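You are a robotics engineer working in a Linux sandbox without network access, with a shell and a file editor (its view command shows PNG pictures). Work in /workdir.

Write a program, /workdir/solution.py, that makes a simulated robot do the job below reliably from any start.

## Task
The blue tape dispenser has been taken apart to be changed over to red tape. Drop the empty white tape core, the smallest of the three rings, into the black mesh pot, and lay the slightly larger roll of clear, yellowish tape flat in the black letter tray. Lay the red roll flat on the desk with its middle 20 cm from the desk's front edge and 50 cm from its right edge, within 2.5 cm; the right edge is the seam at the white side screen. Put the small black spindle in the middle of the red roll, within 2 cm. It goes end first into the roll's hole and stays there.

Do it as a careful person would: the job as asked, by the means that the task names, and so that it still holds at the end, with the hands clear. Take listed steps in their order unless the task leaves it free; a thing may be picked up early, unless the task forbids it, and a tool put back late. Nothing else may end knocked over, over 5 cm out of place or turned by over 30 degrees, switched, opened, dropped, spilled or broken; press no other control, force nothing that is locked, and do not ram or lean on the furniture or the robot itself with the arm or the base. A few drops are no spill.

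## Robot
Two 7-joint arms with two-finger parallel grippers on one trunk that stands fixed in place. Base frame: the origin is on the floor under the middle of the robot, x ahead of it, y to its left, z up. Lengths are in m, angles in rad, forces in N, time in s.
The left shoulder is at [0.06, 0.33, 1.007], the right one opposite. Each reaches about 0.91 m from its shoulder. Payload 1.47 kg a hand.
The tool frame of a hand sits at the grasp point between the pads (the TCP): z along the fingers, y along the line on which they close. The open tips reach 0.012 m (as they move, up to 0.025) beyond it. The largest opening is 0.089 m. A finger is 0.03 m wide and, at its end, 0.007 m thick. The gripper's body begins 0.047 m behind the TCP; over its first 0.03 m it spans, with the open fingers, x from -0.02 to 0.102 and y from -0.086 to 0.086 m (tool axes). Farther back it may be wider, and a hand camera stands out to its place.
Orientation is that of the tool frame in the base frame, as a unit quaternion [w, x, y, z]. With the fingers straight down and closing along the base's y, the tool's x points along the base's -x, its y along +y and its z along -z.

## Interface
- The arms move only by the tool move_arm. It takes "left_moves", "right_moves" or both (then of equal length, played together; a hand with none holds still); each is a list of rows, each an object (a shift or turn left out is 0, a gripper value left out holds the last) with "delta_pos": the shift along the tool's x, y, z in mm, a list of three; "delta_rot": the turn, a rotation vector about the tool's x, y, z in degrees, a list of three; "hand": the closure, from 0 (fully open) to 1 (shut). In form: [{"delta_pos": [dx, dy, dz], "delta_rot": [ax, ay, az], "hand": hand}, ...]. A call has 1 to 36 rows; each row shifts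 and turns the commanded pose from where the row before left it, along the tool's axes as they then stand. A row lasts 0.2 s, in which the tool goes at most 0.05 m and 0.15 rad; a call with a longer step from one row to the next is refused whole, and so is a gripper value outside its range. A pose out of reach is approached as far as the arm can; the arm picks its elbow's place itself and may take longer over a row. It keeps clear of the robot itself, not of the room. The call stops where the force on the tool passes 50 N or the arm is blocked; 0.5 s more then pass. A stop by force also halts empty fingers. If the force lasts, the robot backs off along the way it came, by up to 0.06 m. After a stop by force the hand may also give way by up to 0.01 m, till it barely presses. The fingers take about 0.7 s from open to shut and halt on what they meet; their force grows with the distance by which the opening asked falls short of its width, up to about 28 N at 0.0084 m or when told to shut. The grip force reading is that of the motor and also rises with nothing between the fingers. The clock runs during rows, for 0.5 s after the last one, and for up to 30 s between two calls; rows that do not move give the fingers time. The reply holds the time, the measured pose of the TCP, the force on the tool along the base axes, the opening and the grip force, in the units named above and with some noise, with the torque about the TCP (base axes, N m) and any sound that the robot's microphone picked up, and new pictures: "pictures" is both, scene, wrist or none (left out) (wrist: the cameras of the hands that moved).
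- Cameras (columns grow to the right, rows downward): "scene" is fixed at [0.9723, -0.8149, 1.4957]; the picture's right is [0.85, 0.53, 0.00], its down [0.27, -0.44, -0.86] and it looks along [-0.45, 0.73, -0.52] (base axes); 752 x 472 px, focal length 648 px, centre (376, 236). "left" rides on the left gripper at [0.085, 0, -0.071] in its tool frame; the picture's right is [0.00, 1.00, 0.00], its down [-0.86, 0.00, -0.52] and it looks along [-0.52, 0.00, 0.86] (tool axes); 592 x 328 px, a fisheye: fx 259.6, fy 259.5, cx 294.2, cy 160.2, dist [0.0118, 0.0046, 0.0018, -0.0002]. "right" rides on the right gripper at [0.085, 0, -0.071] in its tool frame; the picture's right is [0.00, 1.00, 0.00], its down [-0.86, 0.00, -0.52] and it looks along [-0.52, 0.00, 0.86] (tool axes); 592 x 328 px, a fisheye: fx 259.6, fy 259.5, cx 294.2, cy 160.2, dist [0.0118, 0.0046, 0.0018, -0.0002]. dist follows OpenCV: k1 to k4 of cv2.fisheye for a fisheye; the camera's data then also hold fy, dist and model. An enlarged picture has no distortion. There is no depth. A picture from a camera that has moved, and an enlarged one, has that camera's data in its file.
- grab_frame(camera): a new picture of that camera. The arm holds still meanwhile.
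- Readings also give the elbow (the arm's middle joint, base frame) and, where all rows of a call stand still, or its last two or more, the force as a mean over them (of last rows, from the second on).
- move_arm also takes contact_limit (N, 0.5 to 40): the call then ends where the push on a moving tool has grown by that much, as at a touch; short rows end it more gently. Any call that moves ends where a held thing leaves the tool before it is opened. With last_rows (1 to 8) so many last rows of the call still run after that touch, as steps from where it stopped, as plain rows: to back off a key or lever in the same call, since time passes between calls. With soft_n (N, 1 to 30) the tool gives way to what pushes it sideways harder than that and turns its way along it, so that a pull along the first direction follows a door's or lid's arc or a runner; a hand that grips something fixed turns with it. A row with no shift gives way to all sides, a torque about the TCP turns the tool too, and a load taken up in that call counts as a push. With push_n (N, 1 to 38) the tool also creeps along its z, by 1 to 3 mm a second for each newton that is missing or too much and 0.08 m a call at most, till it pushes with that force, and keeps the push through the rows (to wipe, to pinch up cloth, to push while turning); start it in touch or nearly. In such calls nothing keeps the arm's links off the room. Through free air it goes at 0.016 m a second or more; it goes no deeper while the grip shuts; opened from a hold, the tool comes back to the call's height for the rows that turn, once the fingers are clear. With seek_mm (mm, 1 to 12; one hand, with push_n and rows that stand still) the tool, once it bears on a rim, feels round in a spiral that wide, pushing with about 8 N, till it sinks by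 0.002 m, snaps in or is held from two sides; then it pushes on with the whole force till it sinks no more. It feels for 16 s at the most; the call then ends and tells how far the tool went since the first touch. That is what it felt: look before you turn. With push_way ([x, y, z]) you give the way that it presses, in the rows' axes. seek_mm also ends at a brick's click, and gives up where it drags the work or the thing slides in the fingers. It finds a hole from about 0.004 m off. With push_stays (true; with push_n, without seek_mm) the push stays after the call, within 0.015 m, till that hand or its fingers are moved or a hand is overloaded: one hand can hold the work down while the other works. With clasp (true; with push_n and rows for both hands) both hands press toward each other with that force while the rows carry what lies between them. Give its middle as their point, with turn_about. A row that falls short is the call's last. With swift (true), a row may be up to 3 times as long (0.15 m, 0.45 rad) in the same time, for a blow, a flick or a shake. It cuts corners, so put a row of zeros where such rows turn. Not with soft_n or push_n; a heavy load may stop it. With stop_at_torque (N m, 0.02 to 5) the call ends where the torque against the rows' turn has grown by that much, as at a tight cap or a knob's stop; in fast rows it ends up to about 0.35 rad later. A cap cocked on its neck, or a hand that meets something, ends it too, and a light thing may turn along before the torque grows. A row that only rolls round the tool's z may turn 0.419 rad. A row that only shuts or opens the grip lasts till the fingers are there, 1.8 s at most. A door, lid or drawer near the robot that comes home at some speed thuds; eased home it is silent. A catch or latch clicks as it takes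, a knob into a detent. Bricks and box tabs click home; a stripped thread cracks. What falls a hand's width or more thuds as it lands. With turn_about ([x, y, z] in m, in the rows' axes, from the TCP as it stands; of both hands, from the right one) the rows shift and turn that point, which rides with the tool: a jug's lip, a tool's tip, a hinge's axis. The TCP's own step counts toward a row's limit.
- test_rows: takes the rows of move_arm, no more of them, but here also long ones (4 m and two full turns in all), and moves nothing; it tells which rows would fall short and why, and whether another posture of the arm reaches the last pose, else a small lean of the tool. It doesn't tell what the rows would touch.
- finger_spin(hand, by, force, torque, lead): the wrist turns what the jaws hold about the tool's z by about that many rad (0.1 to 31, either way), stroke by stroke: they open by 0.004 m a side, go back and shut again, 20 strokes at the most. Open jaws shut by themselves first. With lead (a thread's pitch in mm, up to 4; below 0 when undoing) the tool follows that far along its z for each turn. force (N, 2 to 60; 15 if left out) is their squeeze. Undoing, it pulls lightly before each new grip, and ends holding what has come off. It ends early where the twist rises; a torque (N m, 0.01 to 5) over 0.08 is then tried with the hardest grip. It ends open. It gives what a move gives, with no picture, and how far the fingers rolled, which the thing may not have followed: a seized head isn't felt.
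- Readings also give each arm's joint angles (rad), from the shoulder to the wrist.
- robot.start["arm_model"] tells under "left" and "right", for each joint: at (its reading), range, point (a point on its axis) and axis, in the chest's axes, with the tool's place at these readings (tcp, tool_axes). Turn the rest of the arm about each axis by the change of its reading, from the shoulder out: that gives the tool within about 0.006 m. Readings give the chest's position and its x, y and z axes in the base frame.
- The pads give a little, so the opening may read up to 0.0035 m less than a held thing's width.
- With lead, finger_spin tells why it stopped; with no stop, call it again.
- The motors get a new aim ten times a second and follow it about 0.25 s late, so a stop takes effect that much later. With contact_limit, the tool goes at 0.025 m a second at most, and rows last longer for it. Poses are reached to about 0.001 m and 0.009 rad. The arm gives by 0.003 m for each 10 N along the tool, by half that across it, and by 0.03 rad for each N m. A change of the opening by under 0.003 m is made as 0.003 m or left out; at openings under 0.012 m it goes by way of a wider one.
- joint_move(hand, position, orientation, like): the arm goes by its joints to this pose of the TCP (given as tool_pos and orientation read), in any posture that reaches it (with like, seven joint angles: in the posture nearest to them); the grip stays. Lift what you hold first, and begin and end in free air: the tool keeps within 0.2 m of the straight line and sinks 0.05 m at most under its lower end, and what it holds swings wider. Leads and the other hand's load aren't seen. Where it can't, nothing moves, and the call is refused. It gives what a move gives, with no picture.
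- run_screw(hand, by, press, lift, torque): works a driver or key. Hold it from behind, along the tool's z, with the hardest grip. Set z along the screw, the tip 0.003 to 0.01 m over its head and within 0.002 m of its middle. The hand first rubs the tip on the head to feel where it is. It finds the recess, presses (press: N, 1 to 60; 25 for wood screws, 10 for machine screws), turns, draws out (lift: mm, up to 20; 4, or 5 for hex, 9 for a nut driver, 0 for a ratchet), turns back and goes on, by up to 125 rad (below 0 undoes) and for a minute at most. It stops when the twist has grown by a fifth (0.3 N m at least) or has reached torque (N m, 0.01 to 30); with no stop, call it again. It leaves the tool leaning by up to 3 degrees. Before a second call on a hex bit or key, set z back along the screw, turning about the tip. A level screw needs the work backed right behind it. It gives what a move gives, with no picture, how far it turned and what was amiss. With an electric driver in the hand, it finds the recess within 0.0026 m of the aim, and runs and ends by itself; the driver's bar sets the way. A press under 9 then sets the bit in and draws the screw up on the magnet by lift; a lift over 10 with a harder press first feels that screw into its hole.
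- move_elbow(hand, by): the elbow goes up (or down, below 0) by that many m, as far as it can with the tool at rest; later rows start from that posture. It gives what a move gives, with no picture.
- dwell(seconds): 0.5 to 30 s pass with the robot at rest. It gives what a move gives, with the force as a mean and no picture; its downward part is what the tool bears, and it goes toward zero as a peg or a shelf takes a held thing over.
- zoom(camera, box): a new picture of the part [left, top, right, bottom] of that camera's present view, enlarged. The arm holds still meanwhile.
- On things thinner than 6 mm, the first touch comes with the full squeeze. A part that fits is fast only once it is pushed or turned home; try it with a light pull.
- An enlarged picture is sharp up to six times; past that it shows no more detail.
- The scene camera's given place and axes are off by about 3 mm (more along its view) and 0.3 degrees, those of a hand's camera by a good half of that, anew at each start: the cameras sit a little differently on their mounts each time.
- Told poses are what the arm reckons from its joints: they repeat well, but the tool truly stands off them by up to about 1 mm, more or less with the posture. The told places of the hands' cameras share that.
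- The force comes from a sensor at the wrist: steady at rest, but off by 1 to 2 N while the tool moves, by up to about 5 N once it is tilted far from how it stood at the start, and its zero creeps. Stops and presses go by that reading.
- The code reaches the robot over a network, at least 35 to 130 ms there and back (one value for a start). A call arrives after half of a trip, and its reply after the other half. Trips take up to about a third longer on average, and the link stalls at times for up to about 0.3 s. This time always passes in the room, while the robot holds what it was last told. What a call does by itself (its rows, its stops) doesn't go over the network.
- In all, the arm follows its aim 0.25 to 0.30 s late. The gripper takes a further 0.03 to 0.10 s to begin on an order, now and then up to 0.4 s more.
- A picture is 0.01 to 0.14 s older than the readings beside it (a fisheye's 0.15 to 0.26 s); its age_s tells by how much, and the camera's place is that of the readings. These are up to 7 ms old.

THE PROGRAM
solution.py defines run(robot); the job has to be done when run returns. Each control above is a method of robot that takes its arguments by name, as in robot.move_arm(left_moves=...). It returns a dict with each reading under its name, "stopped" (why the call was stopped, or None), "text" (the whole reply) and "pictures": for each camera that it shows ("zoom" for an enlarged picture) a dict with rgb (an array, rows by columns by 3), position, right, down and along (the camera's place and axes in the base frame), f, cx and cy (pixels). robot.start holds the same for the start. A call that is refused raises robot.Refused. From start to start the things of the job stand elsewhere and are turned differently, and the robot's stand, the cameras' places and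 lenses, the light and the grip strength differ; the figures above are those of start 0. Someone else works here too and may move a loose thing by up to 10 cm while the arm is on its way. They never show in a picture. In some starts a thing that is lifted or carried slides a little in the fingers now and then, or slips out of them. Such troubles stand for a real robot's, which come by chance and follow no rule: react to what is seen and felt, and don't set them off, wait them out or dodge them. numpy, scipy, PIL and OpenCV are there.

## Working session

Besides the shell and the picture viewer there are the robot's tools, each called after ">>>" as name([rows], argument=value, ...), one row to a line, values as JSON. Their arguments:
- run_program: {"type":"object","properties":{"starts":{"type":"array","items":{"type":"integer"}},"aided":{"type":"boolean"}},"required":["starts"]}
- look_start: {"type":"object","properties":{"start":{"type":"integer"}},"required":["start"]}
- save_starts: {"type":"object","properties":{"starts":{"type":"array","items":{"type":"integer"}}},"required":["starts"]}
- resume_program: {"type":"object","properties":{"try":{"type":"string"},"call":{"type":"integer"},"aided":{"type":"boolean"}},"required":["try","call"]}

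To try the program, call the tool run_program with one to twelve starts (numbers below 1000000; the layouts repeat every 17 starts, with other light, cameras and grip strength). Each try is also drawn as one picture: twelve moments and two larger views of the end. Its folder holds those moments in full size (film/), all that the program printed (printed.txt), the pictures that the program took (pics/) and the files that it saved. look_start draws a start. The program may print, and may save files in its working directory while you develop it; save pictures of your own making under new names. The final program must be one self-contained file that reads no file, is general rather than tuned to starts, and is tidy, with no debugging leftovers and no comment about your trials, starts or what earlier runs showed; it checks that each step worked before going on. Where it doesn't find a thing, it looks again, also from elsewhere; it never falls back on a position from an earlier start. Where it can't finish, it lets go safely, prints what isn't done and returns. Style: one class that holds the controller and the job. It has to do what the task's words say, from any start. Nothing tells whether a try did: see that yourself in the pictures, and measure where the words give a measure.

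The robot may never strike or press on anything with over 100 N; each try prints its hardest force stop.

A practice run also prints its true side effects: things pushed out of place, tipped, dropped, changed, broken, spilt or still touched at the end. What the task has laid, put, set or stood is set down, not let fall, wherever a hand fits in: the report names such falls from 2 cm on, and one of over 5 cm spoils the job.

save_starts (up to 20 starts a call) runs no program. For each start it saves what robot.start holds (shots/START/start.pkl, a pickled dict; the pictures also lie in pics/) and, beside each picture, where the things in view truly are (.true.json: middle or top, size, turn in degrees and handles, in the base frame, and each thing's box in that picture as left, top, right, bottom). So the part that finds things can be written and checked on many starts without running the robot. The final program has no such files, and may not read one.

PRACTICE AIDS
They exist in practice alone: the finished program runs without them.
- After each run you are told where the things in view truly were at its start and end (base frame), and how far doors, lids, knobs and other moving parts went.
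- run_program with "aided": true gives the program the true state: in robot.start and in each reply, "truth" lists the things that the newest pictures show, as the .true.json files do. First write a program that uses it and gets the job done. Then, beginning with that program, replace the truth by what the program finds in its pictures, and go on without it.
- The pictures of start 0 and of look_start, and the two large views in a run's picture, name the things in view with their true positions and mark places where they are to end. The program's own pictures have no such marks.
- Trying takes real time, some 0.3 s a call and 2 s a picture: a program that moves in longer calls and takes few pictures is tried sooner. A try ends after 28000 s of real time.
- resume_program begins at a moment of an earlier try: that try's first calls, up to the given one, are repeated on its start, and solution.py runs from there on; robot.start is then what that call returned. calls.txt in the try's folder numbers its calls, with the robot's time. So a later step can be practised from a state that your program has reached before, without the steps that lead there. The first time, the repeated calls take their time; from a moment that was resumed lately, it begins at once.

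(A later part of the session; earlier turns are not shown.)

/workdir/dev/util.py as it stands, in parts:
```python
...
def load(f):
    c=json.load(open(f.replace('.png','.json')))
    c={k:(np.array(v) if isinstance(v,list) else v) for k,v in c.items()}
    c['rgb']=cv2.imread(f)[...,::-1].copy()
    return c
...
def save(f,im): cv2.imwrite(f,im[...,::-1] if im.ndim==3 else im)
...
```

View /workdir/runs/029_start8005/film.png

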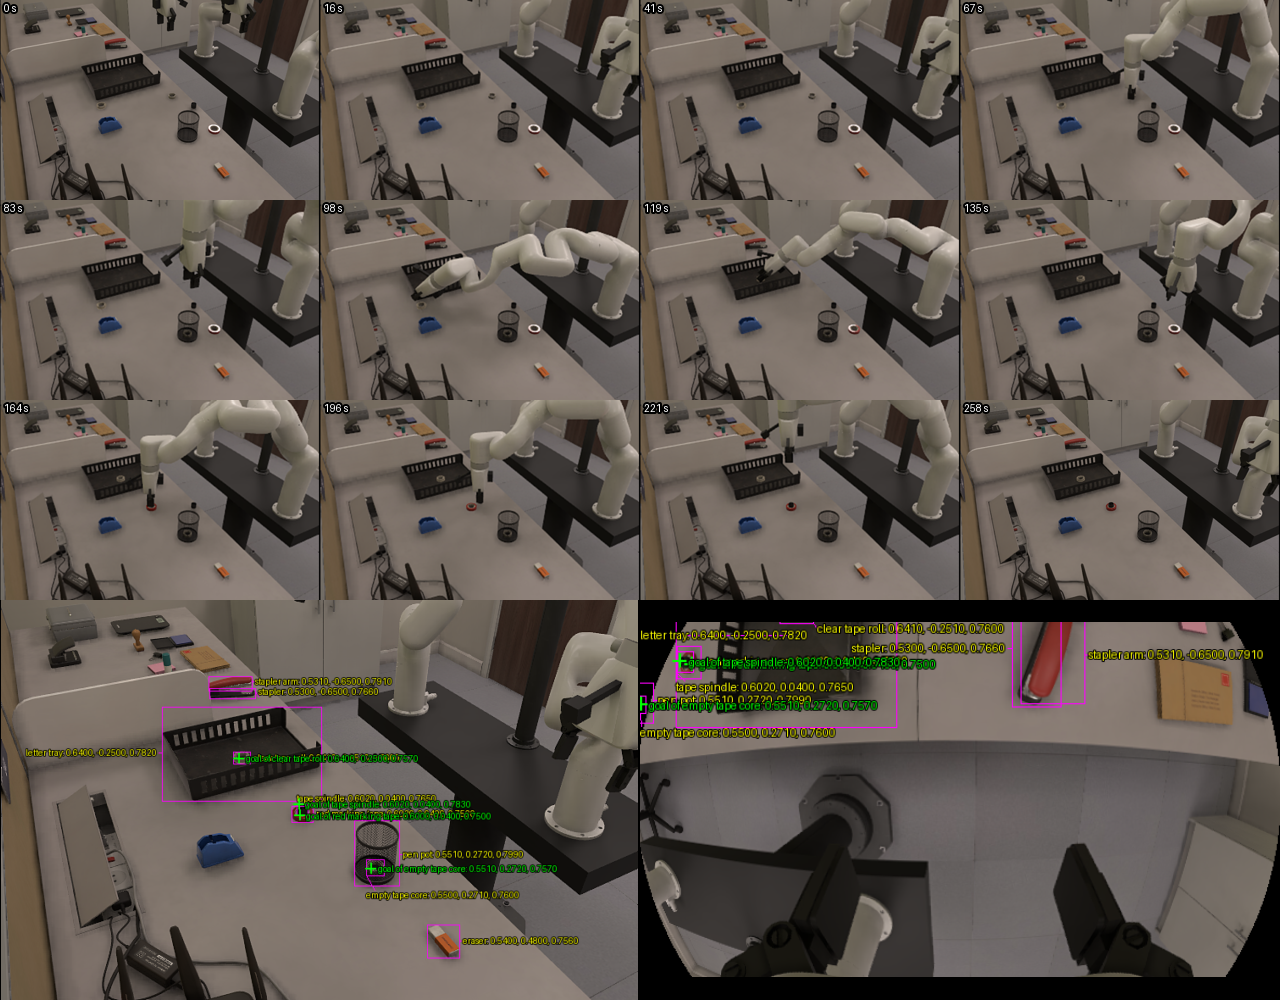

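>>> run_program(starts=[8012,8013,8014,8015,8016,8018,8020,8022,8029,8031,8039,8056])

```text
start 8012: the program ran to its end; ended at 339 s after 179 calls; force stops 0; side effects: none; picture: runs/030_start8012/film.png
truly, at the start (base frame, m): empty tape core middle [0.51, 0.15, 0.756], turned 137.0 degrees; pen pot middle [0.491, 0.25, 0.799], turned 126.0 degrees; clear tape roll middle [0.801, -0.072, 0.756], turned -90.0 degrees; letter tray middle [0.548, -0.308, 0.782], turned 155.0 degrees; red marking tape middle [0.475, -0.014, 0.756], turned 111.0 degrees; middle desk top [0.69, 0.08, 0.75], turned -90.0 degrees; tape spindle middle [0.616, -0.064, 0.765], turned 35.0 degrees
truly, at the end (base frame, m): empty tape core middle [0.574, 0.284, 0.76], turned 131.0 degrees; pen pot middle [0.575, 0.284, 0.799], turned 127.0 degrees; clear tape roll middle [0.549, -0.307, 0.76], turned -106.0 degrees; letter tray middle [0.548, -0.308, 0.782], turned 155.0 degrees; red marking tape middle [0.603, 0.038, 0.756], turned 112.0 degrees; middle desk top [0.69, 0.08, 0.75], turned -90.0 degrees; tape spindle middle [0.603, 0.039, 0.765], turned 32.0 degrees; stapler arm middle [0.531, -0.651, 0.791], turned to -0.0 degrees (shut 0.0, open 9.0); eraser middle [0.54, 0.48, 0.756], turned -90.0 degrees; stapler middle [0.53, -0.65, 0.766], turned -20.0 degrees
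truly, parts that move: stapler arm turns from 0 (shut) to 9 (open) degrees: -0 at the start, -0 to -0 on the way, -0 at the end; front right aerial turns from 0 (shut) to -75 (open) degrees: -16.2 at the start, -16.2 to -16.2 on the way, -16.2 at the end; pairing button slides from 0 (shut) to 2 (open) mm: -0 at the start, -0 to -0 on the way, -0 at the end; wi-fi button slides from 0 (shut) to 2 (open) mm: -0 at the start, -0 to -0 on the way, -0 at the end; router power button slides from 0 (shut) to 2 (open) mm: -0 at the start, -0 to -0 on the way, -0 at the end; right aerial turns from 0 (shut) to -75 (open) degrees: -5.1 at the start, -5.1 to -5.1 on the way, -5.1 at the end; tape end slides from 0 (shut) to 90 (open) mm: 0 at the start, 0 to 0 on the way, 0 at the end; cable flap turns from 0 (shut) to 100 (open) degrees: 27 at the start, 27 to 27 on the way, 27 at the end
Trouble: the pot is no longer where it was.
All four steps are done.

start 8013: the program ran to its end; ended at 279 s after 144 calls; force stops 0; side effects: none; picture: runs/030_start8013/film.png
truly, at the start (base frame, m): empty tape core middle [0.452, -0.001, 0.756], turned -4.0 degrees; pen pot middle [0.751, 0.505, 0.799], turned 15.0 degrees; clear tape roll middle [0.801, -0.072, 0.756], turned -90.0 degrees; letter tray middle [0.567, -0.313, 0.782], turned -80.0 degrees; red marking tape middle [0.704, 0.023, 0.756], turned 103.0 degrees; middle desk top [0.69, 0.08, 0.75], turned -90.0 degrees; tape spindle middle [0.689, 0.127, 0.765], turned -72.0 degrees
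truly, at the end (base frame, m): empty tape core middle [0.751, 0.505, 0.76], turned 61.0 degrees; pen pot middle [0.751, 0.505, 0.799], turned 15.0 degrees; clear tape roll middle [0.567, -0.315, 0.76], turned -107.0 degrees; letter tray middle [0.567, -0.313, 0.782], turned -80.0 degrees; red marking tape middle [0.599, 0.039, 0.756], turned 81.0 degrees; middle desk top [0.69, 0.08, 0.75], turned -90.0 degrees; tape spindle middle [0.599, 0.039, 0.765], turned -93.0 degrees; stapler arm middle [0.531, -0.651, 0.791], turned to -0.0 degrees (shut 0.0, open 9.0); eraser middle [0.54, 0.48, 0.756], turned -90.0 degrees; stapler middle [0.53, -0.65, 0.766], turned -20.0 degrees
truly, parts that move: stapler arm turns from 0 (shut) to 9 (open) degrees: -0 at the start, -0 to -0 on the way, -0 at the end; front right aerial turns from 0 (shut) to -75 (open) degrees: -16.2 at the start, -16.2 to -16.2 on the way, -16.2 at the end; pairing button slides from 0 (shut) to 2 (open) mm: -0 at the start, -0 to -0 on the way, -0 at the end; wi-fi button slides from 0 (shut) to 2 (open) mm: -0 at the start, -0 to -0 on the way, -0 at the end; router power button slides from 0 (shut) to 2 (open) mm: -0 at the start, -0 to -0 on the way, -0 at the end; right aerial turns from 0 (shut) to -75 (open) degrees: -5.1 at the start, -5.1 to -5.1 on the way, -5.1 at the end; cable flap turns from 0 (shut) to 100 (open) degrees: 27 at the start, 27 to 27 on the way, 27 at the end; tape end slides from 0 (shut) to 90 (open) mm: 0 at the start, 0 to 0 on the way, 0 at the end
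All four steps are done.

start 8014: the program ran to its end; ended at 283 s after 145 calls; force stops 0; side effects: none; picture: runs/030_start8014/film.png
truly, at the start (base frame, m): empty tape core middle [0.503, -0.067, 0.756], turned -167.0 degrees; pen pot middle [0.665, 0.16, 0.799], turned 150.0 degrees; clear tape roll middle [0.801, -0.122, 0.756], turned -90.0 degrees; letter tray middle [0.64, -0.3, 0.782], turned -90.0 degrees; red marking tape middle [0.538, 0.183, 0.756], turned 2.0 degrees; middle desk top [0.69, 0.03, 0.75], turned -90.0 degrees; tape spindle middle [0.738, -0.025, 0.765], turned -133.0 degrees
truly, at the end (base frame, m): empty tape core middle [0.651, 0.154, 0.76], turned -150.0 degrees; pen pot middle [0.665, 0.16, 0.799], turned 150.0 degrees; clear tape roll middle [0.64, -0.3, 0.76], turned -43.0 degrees; letter tray middle [0.64, -0.3, 0.782], turned -90.0 degrees; red marking tape middle [0.604, -0.013, 0.756], turned 27.0 degrees; middle desk top [0.69, 0.03, 0.75], turned -90.0 degrees; tape spindle middle [0.604, -0.013, 0.765], turned -128.0 degrees; stapler arm middle [0.531, -0.701, 0.791], turned to -0.0 degrees (shut 0.0, open 9.0); eraser middle [0.54, 0.43, 0.756], turned -90.0 degrees; stapler middle [0.53, -0.7, 0.766], turned -20.0 degrees
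truly, parts that move: stapler arm turns from 0 (shut) to 9 (open) degrees: -0 at the start, -0 to -0 on the way, -0 at the end; front right aerial turns from 0 (shut) to -75 (open) degrees: -16.2 at the start, -16.2 to -16.2 on the way, -16.2 at the end; wi-fi button slides from 0 (shut) to 2 (open) mm: -0 at the start, -0 to -0 on the way, -0 at the end; pairing button slides from 0 (shut) to 2 (open) mm: -0 at the start, -0 to -0 on the way, -0 at the end; router power button slides from 0 (shut) to 2 (open) mm: -0 at the start, -0 to -0 on the way, -0 at the end; right aerial turns from 0 (shut) to -75 (open) degrees: -5.1 at the start, -5.1 to -5.1 on the way, -5.1 at the end; cable flap turns from 0 (shut) to 100 (open) degrees: 27 at the start, 27 to 27 on the way, 27 at the end; tape end slides from 0 (shut) to 90 (open) mm: 0 at the start, 0 to 0 on the way, 0 at the end
All four steps are done.

start 8015: the program ran to its end; ended at 272 s after 146 calls; force stops 0; side effects: none; picture: runs/030_start8015/film.png
truly, at the start (base frame, m): empty tape core middle [0.55, 0.026, 0.756], turned -112.0 degrees; pen pot middle [0.443, 0.292, 0.799], turned 41.0 degrees; clear tape roll middle [0.801, -0.072, 0.756], turned -90.0 degrees; letter tray middle [0.57, -0.247, 0.782], turned -177.0 degrees; red marking tape middle [0.554, 0.398, 0.756], turned -7.0 degrees; middle desk top [0.69, 0.08, 0.75], turned -90.0 degrees; tape spindle middle [0.646, 0.254, 0.765], turned 160.0 degrees; eraser middle [0.54, 0.48, 0.756], turned -90.0 degrees
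truly, at the end (base frame, m): empty tape core middle [0.442, 0.293, 0.76], turned -86.0 degrees; pen pot middle [0.443, 0.292, 0.799], turned 41.0 degrees; clear tape roll middle [0.571, -0.246, 0.76], turned -100.0 degrees; letter tray middle [0.57, -0.247, 0.782], turned -177.0 degrees; red marking tape middle [0.602, 0.04, 0.756], turned -43.0 degrees; middle desk top [0.69, 0.08, 0.75], turned -90.0 degrees; tape spindle middle [0.602, 0.04, 0.765], turned 149.0 degrees; stapler arm middle [0.531, -0.651, 0.791], turned to -0.0 degrees (shut 0.0, open 9.0); eraser middle [0.54, 0.48, 0.756], turned -90.0 degrees; stapler middle [0.53, -0.65, 0.766], turned -20.0 degrees
truly, parts that move: stapler arm turns from 0 (shut) to 9 (open) degrees: -0 at the start, -0 to -0 on the way, -0 at the end; front right aerial turns from 0 (shut) to -75 (open) degrees: -16.2 at the start, -16.2 to -16.2 on the way, -16.2 at the end; pairing button slides from 0 (shut) to 2 (open) mm: -0 at the start, -0 to -0 on the way, -0 at the end; wi-fi button slides from 0 (shut) to 2 (open) mm: -0 at the start, -0 to -0 on the way, -0 at the end; router power button slides from 0 (shut) to 2 (open) mm: -0 at the start, -0 to -0 on the way, -0 at the end; right aerial turns from 0 (shut) to -75 (open) degrees: -5.1 at the start, -5.1 to -5.1 on the way, -5.1 at the end; cable flap turns from 0 (shut) to 100 (open) degrees: 27 at the start, 27 to 27 on the way, 27 at the end; tape end slides from 0 (shut) to 90 (open) mm: 0 at the start, 0 to 0 on the way, 0 at the end
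All four steps are done.

start 8016: the program ran to its end; ended at 295 s after 148 calls; force stops 0; side effects: none; picture: runs/030_start8016/film.png
truly, at the start (base frame, m): empty tape core middle [0.376, -0.219, 0.756], turned 1.0 degrees; pen pot middle [0.595, 0.237, 0.799], turned -35.0 degrees; clear tape roll middle [0.751, -0.122, 0.756], turned -90.0 degrees; letter tray middle [0.546, -0.333, 0.782], turned 0.0 degrees; red marking tape middle [0.552, 0.134, 0.756], turned -90.0 degrees; middle desk top [0.64, 0.03, 0.75], turned -90.0 degrees; tape spindle middle [0.595, 0.041, 0.765], turned 158.0 degrees
truly, at the end (base frame, m): empty tape core middle [0.595, 0.238, 0.76], turned -180.0 degrees; pen pot middle [0.595, 0.237, 0.799], turned -35.0 degrees; clear tape roll middle [0.545, -0.331, 0.76], turned -101.0 degrees; letter tray middle [0.546, -0.333, 0.782], turned 0.0 degrees; red marking tape middle [0.55, -0.01, 0.756], turned -14.0 degrees; middle desk top [0.64, 0.03, 0.75], turned -90.0 degrees; tape spindle middle [0.55, -0.01, 0.765], turned 146.0 degrees; eraser middle [0.49, 0.43, 0.756], turned -90.0 degrees; stapler arm middle [0.481, -0.701, 0.791], turned to -0.0 degrees (shut 0.0, open 9.0); stapler middle [0.48, -0.7, 0.766], turned -20.0 degrees
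truly, parts that move: stapler arm turns from 0 (shut) to 9 (open) degrees: -0 at the start, -0 to -0 on the way, -0 at the end; front right aerial turns from 0 (shut) to -75 (open) degrees: -16.2 at the start, -16.2 to -16.2 on the way, -16.2 at the end; wi-fi button slides from 0 (shut) to 2 (open) mm: -0 at the start, -0 to -0 on the way, -0 at the end; pairing button slides from 0 (shut) to 2 (open) mm: -0 at the start, -0 to -0 on the way, -0 at the end; router power button slides from 0 (shut) to 2 (open) mm: -0 at the start, -0 to -0 on the way, -0 at the end; right aerial turns from 0 (shut) to -75 (open) degrees: -5.1 at the start, -5.1 to -5.1 on the way, -5.1 at the end; left aerial turns from 0 (shut) to -75 (open) degrees: -11.8 at the start, -11.8 to -11.8 on the way, -11.8 at the end; front left aerial turns from 0 (shut) to 75 (open) degrees: 63.7 at the start, 63.7 to 63.7 on the way, 63.7 at the end
All four steps are done.

start 8018: the program ran to its end; ended at 270 s after 142 calls; force stops 0; side effects: none; picture: runs/030_start8018/film.png
truly, at the start (base frame, m): empty tape core middle [0.444, 0.195, 0.756], turned -91.0 degrees; pen pot middle [0.564, 0.335, 0.799], turned 17.0 degrees; clear tape roll middle [0.801, -0.022, 0.756], turned -90.0 degrees; letter tray middle [0.64, -0.2, 0.782], turned -90.0 degrees; red marking tape middle [0.492, 0.063, 0.756], turned 35.0 degrees; middle desk top [0.69, 0.13, 0.75], turned -90.0 degrees; tape spindle middle [0.739, 0.199, 0.765], turned -14.0 degrees
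truly, at the end (base frame, m): empty tape core middle [0.563, 0.335, 0.76], turned -82.0 degrees; pen pot middle [0.564, 0.335, 0.799], turned 17.0 degrees; clear tape roll middle [0.64, -0.201, 0.76], turned -63.0 degrees; letter tray middle [0.64, -0.2, 0.782], turned -90.0 degrees; red marking tape middle [0.6, 0.09, 0.756], turned 44.0 degrees; middle desk top [0.69, 0.13, 0.75], turned -90.0 degrees; tape spindle middle [0.601, 0.09, 0.765], turned -27.0 degrees; stapler arm middle [0.531, -0.601, 0.791], turned to -0.0 degrees (shut 0.0, open 9.0); eraser middle [0.54, 0.53, 0.756], turned -90.0 degrees; stapler middle [0.53, -0.6, 0.766], turned -20.0 degrees
truly, parts that move: stapler arm turns from 0 (shut) to 9 (open) degrees: -0 at the start, -0 to -0 on the way, -0 at the end; front right aerial turns from 0 (shut) to -75 (open) degrees: -16.2 at the start, -16.2 to -16.2 on the way, -16.2 at the end; pairing button slides from 0 (shut) to 2 (open) mm: -0 at the start, -0 to -0 on the way, -0 at the end; wi-fi button slides from 0 (shut) to 2 (open) mm: -0 at the start, -0 to -0 on the way, -0 at the end; right aerial turns from 0 (shut) to -75 (open) degrees: -5.1 at the start, -5.1 to -5.1 on the way, -5.1 at the end; router power button slides from 0 (shut) to 2 (open) mm: -0 at the start, -0 to -0 on the way, -0 at the end; tape end slides from 0 (shut) to 90 (open) mm: 0 at the start, 0 to 0 on the way, 0 at the end; cable flap turns from 0 (shut) to 100 (open) degrees: 27 at the start, 27 to 27 on the way, 27 at the end
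All four steps are done.

start 8020: the program ran to its end; ended at 287 s after 144 calls; force stops 0; side effects: none; picture: runs/030_start8020/film.png
truly, at the start (base frame, m): empty tape core middle [0.654, -0.102, 0.756], turned -45.0 degrees; pen pot middle [0.611, 0.159, 0.799], turned -56.0 degrees; clear tape roll middle [0.801, -0.122, 0.756], turned -90.0 degrees; letter tray middle [0.64, -0.3, 0.782], turned -90.0 degrees; red marking tape middle [0.724, 0.285, 0.756], turned 36.0 degrees; middle desk top [0.69, 0.03, 0.75], turned -90.0 degrees; tape spindle middle [0.681, -0.016, 0.765], turned -31.0 degrees
truly, at the end (base frame, m): empty tape core middle [0.61, 0.16, 0.76], turned 7.0 degrees; pen pot middle [0.611, 0.159, 0.799], turned -56.0 degrees; clear tape roll middle [0.64, -0.3, 0.76], turned -43.0 degrees; letter tray middle [0.64, -0.3, 0.782], turned -90.0 degrees; red marking tape middle [0.601, -0.011, 0.756], turned 7.0 degrees; middle desk top [0.69, 0.03, 0.75], turned -90.0 degrees; tape spindle middle [0.601, -0.011, 0.765], turned -34.0 degrees; stapler arm middle [0.531, -0.701, 0.791], turned to -0.0 degrees (shut 0.0, open 9.0); eraser middle [0.54, 0.43, 0.756], turned -90.0 degrees; stapler middle [0.53, -0.7, 0.766], turned -20.0 degrees
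truly, parts that move: stapler arm turns from 0 (shut) to 9 (open) degrees: -0 at the start, -0 to -0 on the way, -0 at the end; front right aerial turns from 0 (shut) to -75 (open) degrees: -16.2 at the start, -16.2 to -16.2 on the way, -16.2 at the end; wi-fi button slides from 0 (shut) to 2 (open) mm: -0 at the start, -0 to -0 on the way, -0 at the end; pairing button slides from 0 (shut) to 2 (open) mm: -0 at the start, -0 to -0 on the way, -0 at the end; router power button slides from 0 (shut) to 2 (open) mm: -0 at the start, -0 to -0 on the way, -0 at the end; right aerial turns from 0 (shut) to -75 (open) degrees: -5.1 at the start, -5.1 to -5.1 on the way, -5.1 at the end; cable flap turns from 0 (shut) to 100 (open) degrees: 27 at the start, 27 to 27 on the way, 27 at the end; tape end slides from 0 (shut) to 90 (open) mm: 0 at the start, 0 to 0 on the way, 0 at the end
All four steps are done.

start 8022: the program ran to its end; ended at 267 s after 142 calls; force stops 0; side effects: none; picture: runs/030_start8022/film.png
truly, at the start (base frame, m): empty tape core middle [0.475, 0.007, 0.756], turned -82.0 degrees; pen pot middle [0.551, 0.272, 0.799], turned 170.0 degrees; clear tape roll middle [0.801, -0.072, 0.756], turned -90.0 degrees; letter tray middle [0.64, -0.25, 0.782], turned -90.0 degrees; red marking tape middle [0.437, 0.295, 0.756], turned 49.0 degrees; middle desk top [0.69, 0.08, 0.75], turned -90.0 degrees; tape spindle middle [0.43, 0.128, 0.765], turned 122.0 degrees; eraser middle [0.54, 0.48, 0.756], turned -90.0 degrees
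truly, at the end (base frame, m): empty tape core middle [0.552, 0.273, 0.76], turned -53.0 degrees; pen pot middle [0.551, 0.272, 0.799], turned 170.0 degrees; clear tape roll middle [0.642, -0.25, 0.76], turned -58.0 degrees; letter tray middle [0.64, -0.25, 0.782], turned -90.0 degrees; red marking tape middle [0.601, 0.041, 0.756], turned -13.0 degrees; middle desk top [0.69, 0.08, 0.75], turned -90.0 degrees; tape spindle middle [0.601, 0.041, 0.765], turned 142.0 degrees; stapler arm middle [0.531, -0.651, 0.791], turned to -0.0 degrees (shut 0.0, open 9.0); eraser middle [0.54, 0.48, 0.756], turned -90.0 degrees; stapler middle [0.53, -0.65, 0.766], turned -20.0 degrees
truly, parts that move: stapler arm turns from 0 (shut) to 9 (open) degrees: -0 at the start, -0 to -0 on the way, -0 at the end; front right aerial turns from 0 (shut) to -75 (open) degrees: -16.2 at the start, -16.2 to -16.2 on the way, -16.2 at the end; pairing button slides from 0 (shut) to 2 (open) mm: -0 at the start, -0 to -0 on the way, -0 at the end; wi-fi button slides from 0 (shut) to 2 (open) mm: -0 at the start, -0 to -0 on the way, -0 at the end; router power button slides from 0 (shut) to 2 (open) mm: -0 at the start, -0 to -0 on the way, -0 at the end; right aerial turns from 0 (shut) to -75 (open) degrees: -5.1 at the start, -5.1 to -5.1 on the way, -5.1 at the end; cable flap turns from 0 (shut) to 100 (open) degrees: 27 at the start, 27 to 27 on the way, 27 at the end; tape end slides from 0 (shut) to 90 (open) mm: 0 at the start, 0 to 0 on the way, -0 at the end
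All four steps are done.

start 8029: the program ran to its end; ended at 283 s after 145 calls; force stops 0; side effects: none; picture: runs/030_start8029/film.png
truly, at the start (base frame, m): empty tape core middle [0.51, 0.15, 0.756], turned 137.0 degrees; pen pot middle [0.491, 0.25, 0.799], turned 126.0 degrees; clear tape roll middle [0.801, -0.072, 0.756], turned -90.0 degrees; letter tray middle [0.548, -0.308, 0.782], turned 155.0 degrees; red marking tape middle [0.475, -0.014, 0.756], turned 111.0 degrees; middle desk top [0.69, 0.08, 0.75], turned -90.0 degrees; tape spindle middle [0.616, -0.064, 0.765], turned 35.0 degrees
truly, at the end (base frame, m): empty tape core middle [0.49, 0.252, 0.76], turned 168.0 degrees; pen pot middle [0.491, 0.25, 0.799], turned 126.0 degrees; clear tape roll middle [0.549, -0.308, 0.76], turned -107.0 degrees; letter tray middle [0.548, -0.308, 0.782], turned 155.0 degrees; red marking tape middle [0.602, 0.039, 0.756], turned 113.0 degrees; middle desk top [0.69, 0.08, 0.75], turned -90.0 degrees; tape spindle middle [0.602, 0.04, 0.765], turned 33.0 degrees; stapler arm middle [0.531, -0.651, 0.791], turned to -0.0 degrees (shut 0.0, open 9.0); eraser middle [0.54, 0.48, 0.756], turned -90.0 degrees; stapler middle [0.53, -0.65, 0.766], turned -20.0 degrees
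truly, parts that move: stapler arm turns from 0 (shut) to 9 (open) degrees: -0 at the start, -0 to -0 on the way, -0 at the end; front right aerial turns from 0 (shut) to -75 (open) degrees: -16.2 at the start, -16.2 to -16.2 on the way, -16.2 at the end; pairing button slides from 0 (shut) to 2 (open) mm: -0 at the start, -0 to -0 on the way, -0 at the end; wi-fi button slides from 0 (shut) to 2 (open) mm: -0 at the start, -0 to -0 on the way, -0 at the end; router power button slides from 0 (shut) to 2 (open) mm: -0 at the start, -0 to -0 on the way, -0 at the end; right aerial turns from 0 (shut) to -75 (open) degrees: -5.1 at the start, -5.1 to -5.1 on the way, -5.1 at the end; tape end slides from 0 (shut) to 90 (open) mm: 0 at the start, 0 to 0 on the way, 0 at the end; cable flap turns from 0 (shut) to 100 (open) degrees: 27 at the start, 27 to 27 on the way, 27 at the end
All four steps are done.

start 8031: the program ran to its end; ended at 285 s after 146 calls; force stops 0; side effects: none; picture: runs/030_start8031/film.png
truly, at the start (base frame, m): empty tape core middle [0.503, -0.067, 0.756], turned -167.0 degrees; pen pot middle [0.665, 0.16, 0.799], turned 150.0 degrees; clear tape roll middle [0.801, -0.122, 0.756], turned -90.0 degrees; letter tray middle [0.64, -0.3, 0.782], turned -90.0 degrees; red marking tape middle [0.538, 0.183, 0.756], turned 2.0 degrees; middle desk top [0.69, 0.03, 0.75], turned -90.0 degrees; tape spindle middle [0.738, -0.025, 0.765], turned -133.0 degrees
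truly, at the end (base frame, m): empty tape core middle [0.663, 0.158, 0.76], turned -149.0 degrees; pen pot middle [0.665, 0.16, 0.799], turned 151.0 degrees; clear tape roll middle [0.637, -0.299, 0.76], turned -42.0 degrees; letter tray middle [0.64, -0.3, 0.782], turned -90.0 degrees; red marking tape middle [0.601, -0.008, 0.756], turned 32.0 degrees; middle desk top [0.69, 0.03, 0.75], turned -90.0 degrees; tape spindle middle [0.601, -0.007, 0.765], turned -157.0 degrees; eraser middle [0.54, 0.43, 0.756], turned -90.0 degrees; stapler arm middle [0.531, -0.7, 0.791], turned to -0.0 degrees (shut 0.0, open 9.0); stapler middle [0.53, -0.7, 0.766], turned -20.0 degrees
truly, parts that move: stapler arm turns from 0 (shut) to 9 (open) degrees: -0 at the start, -0 to -0 on the way, -0 at the end; front right aerial turns from 0 (shut) to -75 (open) degrees: -16.2 at the start, -16.2 to -16.2 on the way, -16.2 at the end; wi-fi button slides from 0 (shut) to 2 (open) mm: -0 at the start, -0 to -0 on the way, -0 at the end; pairing button slides from 0 (shut) to 2 (open) mm: -0 at the start, -0 to -0 on the way, -0 at the end; router power button slides from 0 (shut) to 2 (open) mm: -0 at the start, -0 to -0 on the way, -0 at the end; right aerial turns from 0 (shut) to -75 (open) degrees: -5.1 at the start, -5.1 to -5.1 on the way, -5.1 at the end; tape end slides from 0 (shut) to 90 (open) mm: 0 at the start, 0 to 0 on the way, -0 at the end; cable flap turns from 0 (shut) to 100 (open) degrees: 27 at the start, 27 to 27 on the way, 27 at the end
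All four steps are done.

start 8039: the program ran to its end; ended at 275 s after 143 calls; force stops 0; side effects: none; picture: runs/030_start8039/film.png
truly, at the start (base frame, m): empty tape core middle [0.475, 0.007, 0.756], turned -82.0 degrees; pen pot middle [0.551, 0.272, 0.799], turned 170.0 degrees; clear tape roll middle [0.801, -0.072, 0.756], turned -90.0 degrees; letter tray middle [0.64, -0.25, 0.782], turned -90.0 degrees; red marking tape middle [0.437, 0.295, 0.756], turned 49.0 degrees; middle desk top [0.69, 0.08, 0.75], turned -90.0 degrees; tape spindle middle [0.43, 0.128, 0.765], turned 122.0 degrees; eraser middle [0.54, 0.48, 0.756], turned -90.0 degrees
truly, at the end (base frame, m): empty tape core middle [0.549, 0.274, 0.76], turned -53.0 degrees; pen pot middle [0.551, 0.272, 0.799], turned 170.0 degrees; clear tape roll middle [0.642, -0.248, 0.76], turned -59.0 degrees; letter tray middle [0.64, -0.25, 0.782], turned -90.0 degrees; red marking tape middle [0.6, 0.039, 0.756], turned -14.0 degrees; middle desk top [0.69, 0.08, 0.75], turned -90.0 degrees; tape spindle middle [0.6, 0.039, 0.765], turned 143.0 degrees; stapler arm middle [0.531, -0.65, 0.791], turned to -0.0 degrees (shut 0.0, open 9.0); eraser middle [0.54, 0.48, 0.756], turned -90.0 degrees; stapler middle [0.53, -0.65, 0.766], turned -20.0 degrees
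truly, parts that move: stapler arm turns from 0 (shut) to 9 (open) degrees: -0 at the start, -0 to -0 on the way, -0 at the end; front right aerial turns from 0 (shut) to -75 (open) degrees: -16.2 at the start, -16.2 to -16.2 on the way, -16.2 at the end; pairing button slides from 0 (shut) to 2 (open) mm: -0 at the start, -0 to -0 on the way, -0 at the end; router power button slides from 0 (shut) to 2 (open) mm: -0 at the start, -0 to -0 on the way, -0 at the end; right aerial turns from 0 (shut) to -75 (open) degrees: -5.1 at the start, -5.1 to -5.1 on the way, -5.1 at the end; wi-fi button slides from 0 (shut) to 2 (open) mm: -0 at the start, -0 to -0 on the way, -0 at the end; tape end slides from 0 (shut) to 90 (open) mm: 0 at the start, 0 to 0 on the way, -0 at the end; cable flap turns from 0 (shut) to 100 (open) degrees: 27 at the start, 27 to 27 on the way, 27 at the end
All four steps are done.

start 8056: the program ran to its end; ended at 279 s after 142 calls; force stops 0; side effects: none; picture: runs/030_start8056/film.png
truly, at the start (base frame, m): empty tape core middle [0.475, 0.007, 0.756], turned -82.0 degrees; pen pot middle [0.551, 0.272, 0.799], turned 170.0 degrees; clear tape roll middle [0.801, -0.072, 0.756], turned -90.0 degrees; letter tray middle [0.64, -0.25, 0.782], turned -90.0 degrees; red marking tape middle [0.437, 0.295, 0.756], turned 49.0 degrees; middle desk top [0.69, 0.08, 0.75], turned -90.0 degrees; tape spindle middle [0.43, 0.128, 0.765], turned 122.0 degrees
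truly, at the end (base frame, m): empty tape core middle [0.549, 0.272, 0.76], turned -54.0 degrees; pen pot middle [0.551, 0.272, 0.799], turned 170.0 degrees; clear tape roll middle [0.636, -0.248, 0.76], turned -69.0 degrees; letter tray middle [0.64, -0.25, 0.782], turned -90.0 degrees; red marking tape middle [0.6, 0.039, 0.756], turned -14.0 degrees; middle desk top [0.69, 0.08, 0.75], turned -90.0 degrees; tape spindle middle [0.6, 0.039, 0.765], turned 145.0 degrees; stapler arm middle [0.531, -0.651, 0.791], turned to -0.0 degrees (shut 0.0, open 9.0); eraser middle [0.54, 0.48, 0.756], turned -90.0 degrees; stapler middle [0.53, -0.65, 0.766], turned -20.0 degrees
truly, parts that move: stapler arm turns from 0 (shut) to 9 (open) degrees: -0 at the start, -0 to -0 on the way, -0 at the end; front right aerial turns from 0 (shut) to -75 (open) degrees: -16.2 at the start, -16.2 to -16.2 on the way, -16.2 at the end; pairing button slides from 0 (shut) to 2 (open) mm: -0 at the start, -0 to -0 on the way, -0 at the end; wi-fi button slides from 0 (shut) to 2 (open) mm: -0 at the start, -0 to -0 on the way, -0 at the end; router power button slides from 0 (shut) to 2 (open) mm: -0 at the start, -0 to -0 on the way, -0 at the end; right aerial turns from 0 (shut) to -75 (open) degrees: -5.1 at the start, -5.1 to -5.1 on the way, -5.1 at the end; cable flap turns from 0 (shut) to 100 (open) degrees: 27 at the start, 27 to 27 on the way, 27 at the end; tape end slides from 0 (shut) to 90 (open) mm: 0 at the start, 0 to 0 on the way, 0 at the end
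All four steps are done.
```

View /workdir/runs/030_start8012/film.png

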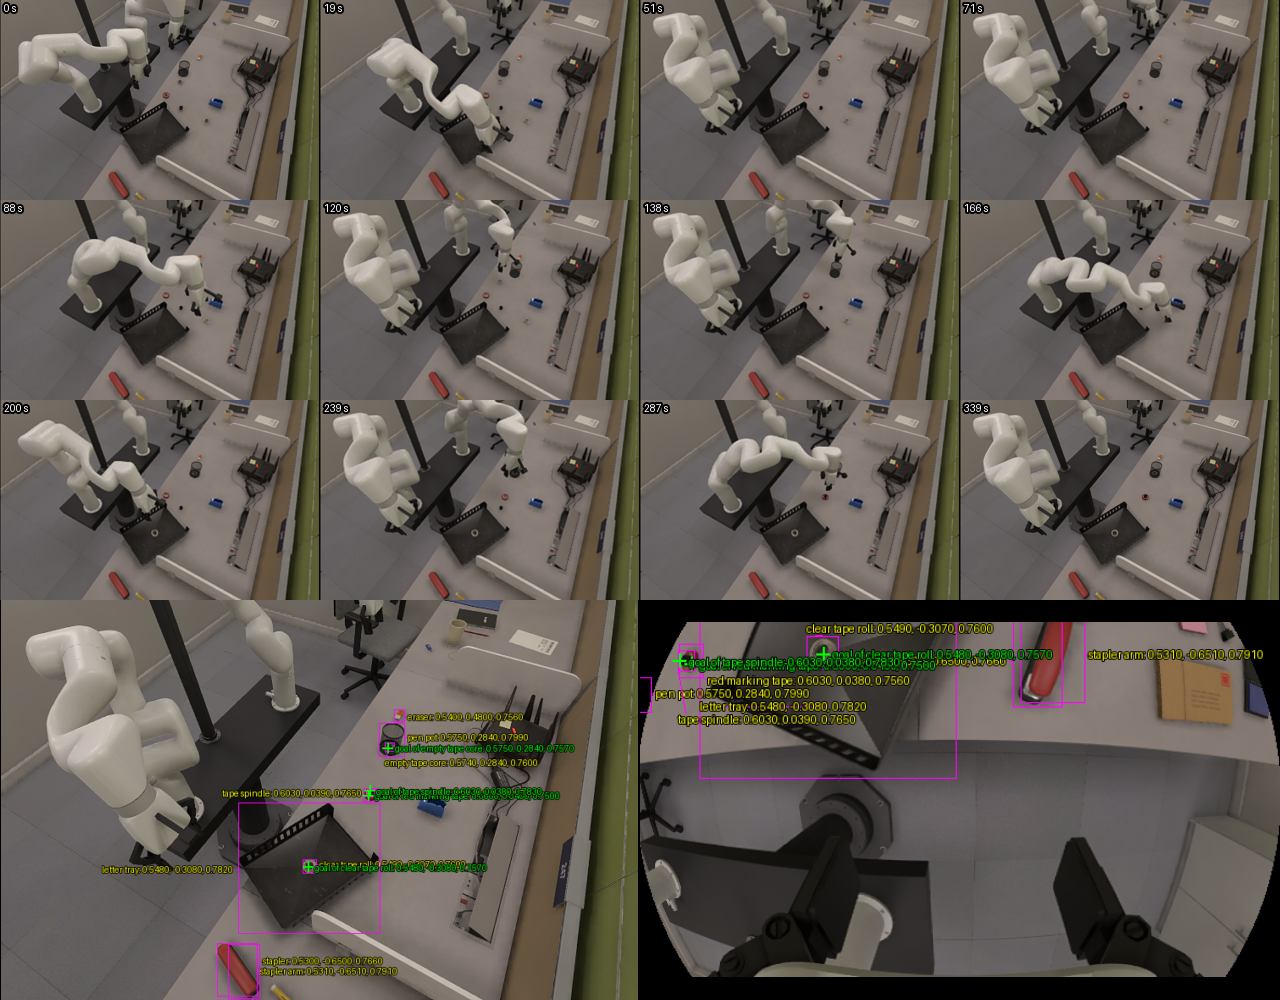

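```bash
cd /workdir && ls runs/030_start8012 runs/030_start8012/film && cut -c1-170 runs/030_start8012/calls.txt | sed -n 28,62p; echo; ls runs/030_start8012/pics | sed -n 1,70p | tr '\n' ' '; echo; cat runs/029_*/printed.txt runs/030_*/printed.txt | sort | uniq -c; md5sum solution.py dev/keep/v5.py
```

```text
runs/030_start8012:
calls.txt
film
film.png
pics
printed.txt
solution.py

runs/030_start8012/film:
00_0s.png
01_19s.png
02_51s.png
03_71s.png
04_88s.png
05_120s.png
06_138s.png
07_166s.png
08_200s.png
09_239s.png
10_287s.png
11_339s.png
28 43.8 s zoom
29 51.5 s joint_move
30 54.9 s joint_move
31 57.1 s move_arm
32 57.2 s grab_frame
33 57.5 s zoom
34 59.2 s move_arm
35 64.0 s move_arm
36 64.2 s grab_frame
37 66.9 s move_arm
38 68.1 s move_arm
39 71.1 s joint_move
40 71.2 s grab_frame
41 71.4 s zoom
42 73.6 s joint_move
43 73.7 s grab_frame
44 73.8 s zoom
45 75.5 s joint_move
46 75.6 s grab_frame
47 75.7 s zoom
48 77.8 s joint_move
49 77.9 s grab_frame
50 78.1 s zoom
51 81.2 s joint_move
52 83.1 s joint_move
53 83.2 s grab_frame
54 83.4 s zoom
55 85.6 s joint_move
56 85.7 s grab_frame
57 85.8 s zoom
58 88.1 s joint_move
59 88.2 s grab_frame
60 88.3 s zoom
61 90.5 s joint_move
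62 90.6 s grab_frame

000_left.json 000_left.png 000_right.json 000_right.png 000_scene.json 000_scene.png 004_left.json 004_left.png 005_zoom.json 005_zoom.png 007_left.json 007_left.png 008_zoom.json 008_zoom.png 010_left.json 010_left.png 011_zoom.json 011_zoom.png 014_left.json 014_left.png 015_zoom.json 015_zoom.png 018_right.json 018_right.png 019_zoom.json 019_zoom.png 022_right.json 022_right.png 023_zoom.json 023_zoom.png 025_right.json 025_right.png 026_zoom.json 026_zoom.png 029_right.json 029_right.png 030_zoom.json 030_zoom.png 033_zoom.json 033_zoom.png 039_left.json 039_left.png 040_zoom.json 040_zoom.png 044_left.json 044_left.png 049_left.json 049_left.png 050_zoom.json 050_zoom.png 052_left.json 052_left.png 053_zoom.json 053_zoom.png 055_left.json 055_left.png 056_zoom.json 056_zoom.png 059_left.json 059_left.png 060_zoom.json 060_zoom.png 064_right.json 064_right.png 065_zoom.json 065_zoom.png 067_right.json 067_right.png 068_zoom.json 068_zoom.png 
     24 All four steps are done.
      1 Trouble: the pot is no longer where it was.
3dcebea7e2929ca6d227684c457428fd  solution.py
3dcebea7e2929ca6d227684c457428fd  dev/keep/v5.py
```

```bash
cd /workdir && python - <<'E'
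from PIL import Image
import json
d='runs/030_start8012/pics/'
ims=[Image.open(d+n) for n in ('039_left.png','044_left.png')]
W=Image.new('RGB',(592*2,328))
for i,im in enumerate(ims): W.paste(im,(592*i,0))
W.save('/tmp/pot8012.png')
for n in ('039_left','044_left'):
    j=json.load(open(d+n+'.json')); print(n,{k:j[k] for k in j if k in('position','along','right','down')})
E
```

```text
039_left {'position': [0.5408, 0.2012, 1.0095], 'right': [0.8519, -0.5237, 0.0016], 'down': [-0.5058, -0.8221, 0.2613], 'along': [-0.1355, -0.2234, -0.9653]}
044_left {'position': [0.5419, 0.2007, 0.9184], 'right': [0.8516, -0.5243, 0.0019], 'down': [-0.5065, -0.8216, 0.2617], 'along': [-0.1356, -0.2238, -0.9651]}
```

View /tmp/pot8012.png

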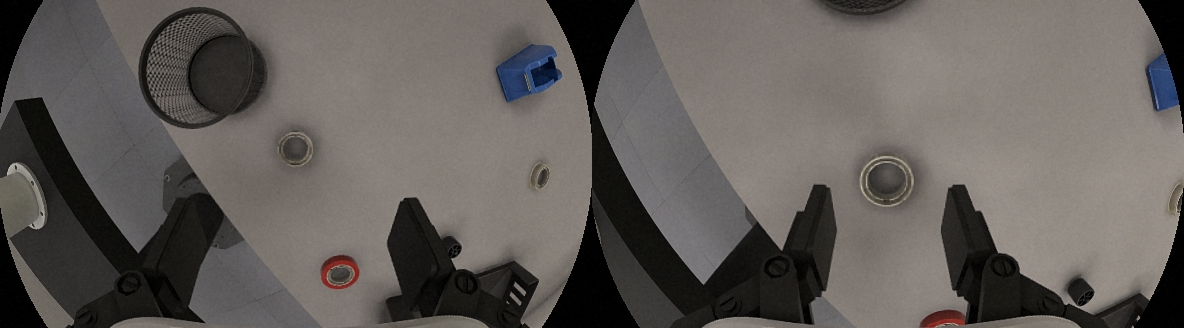

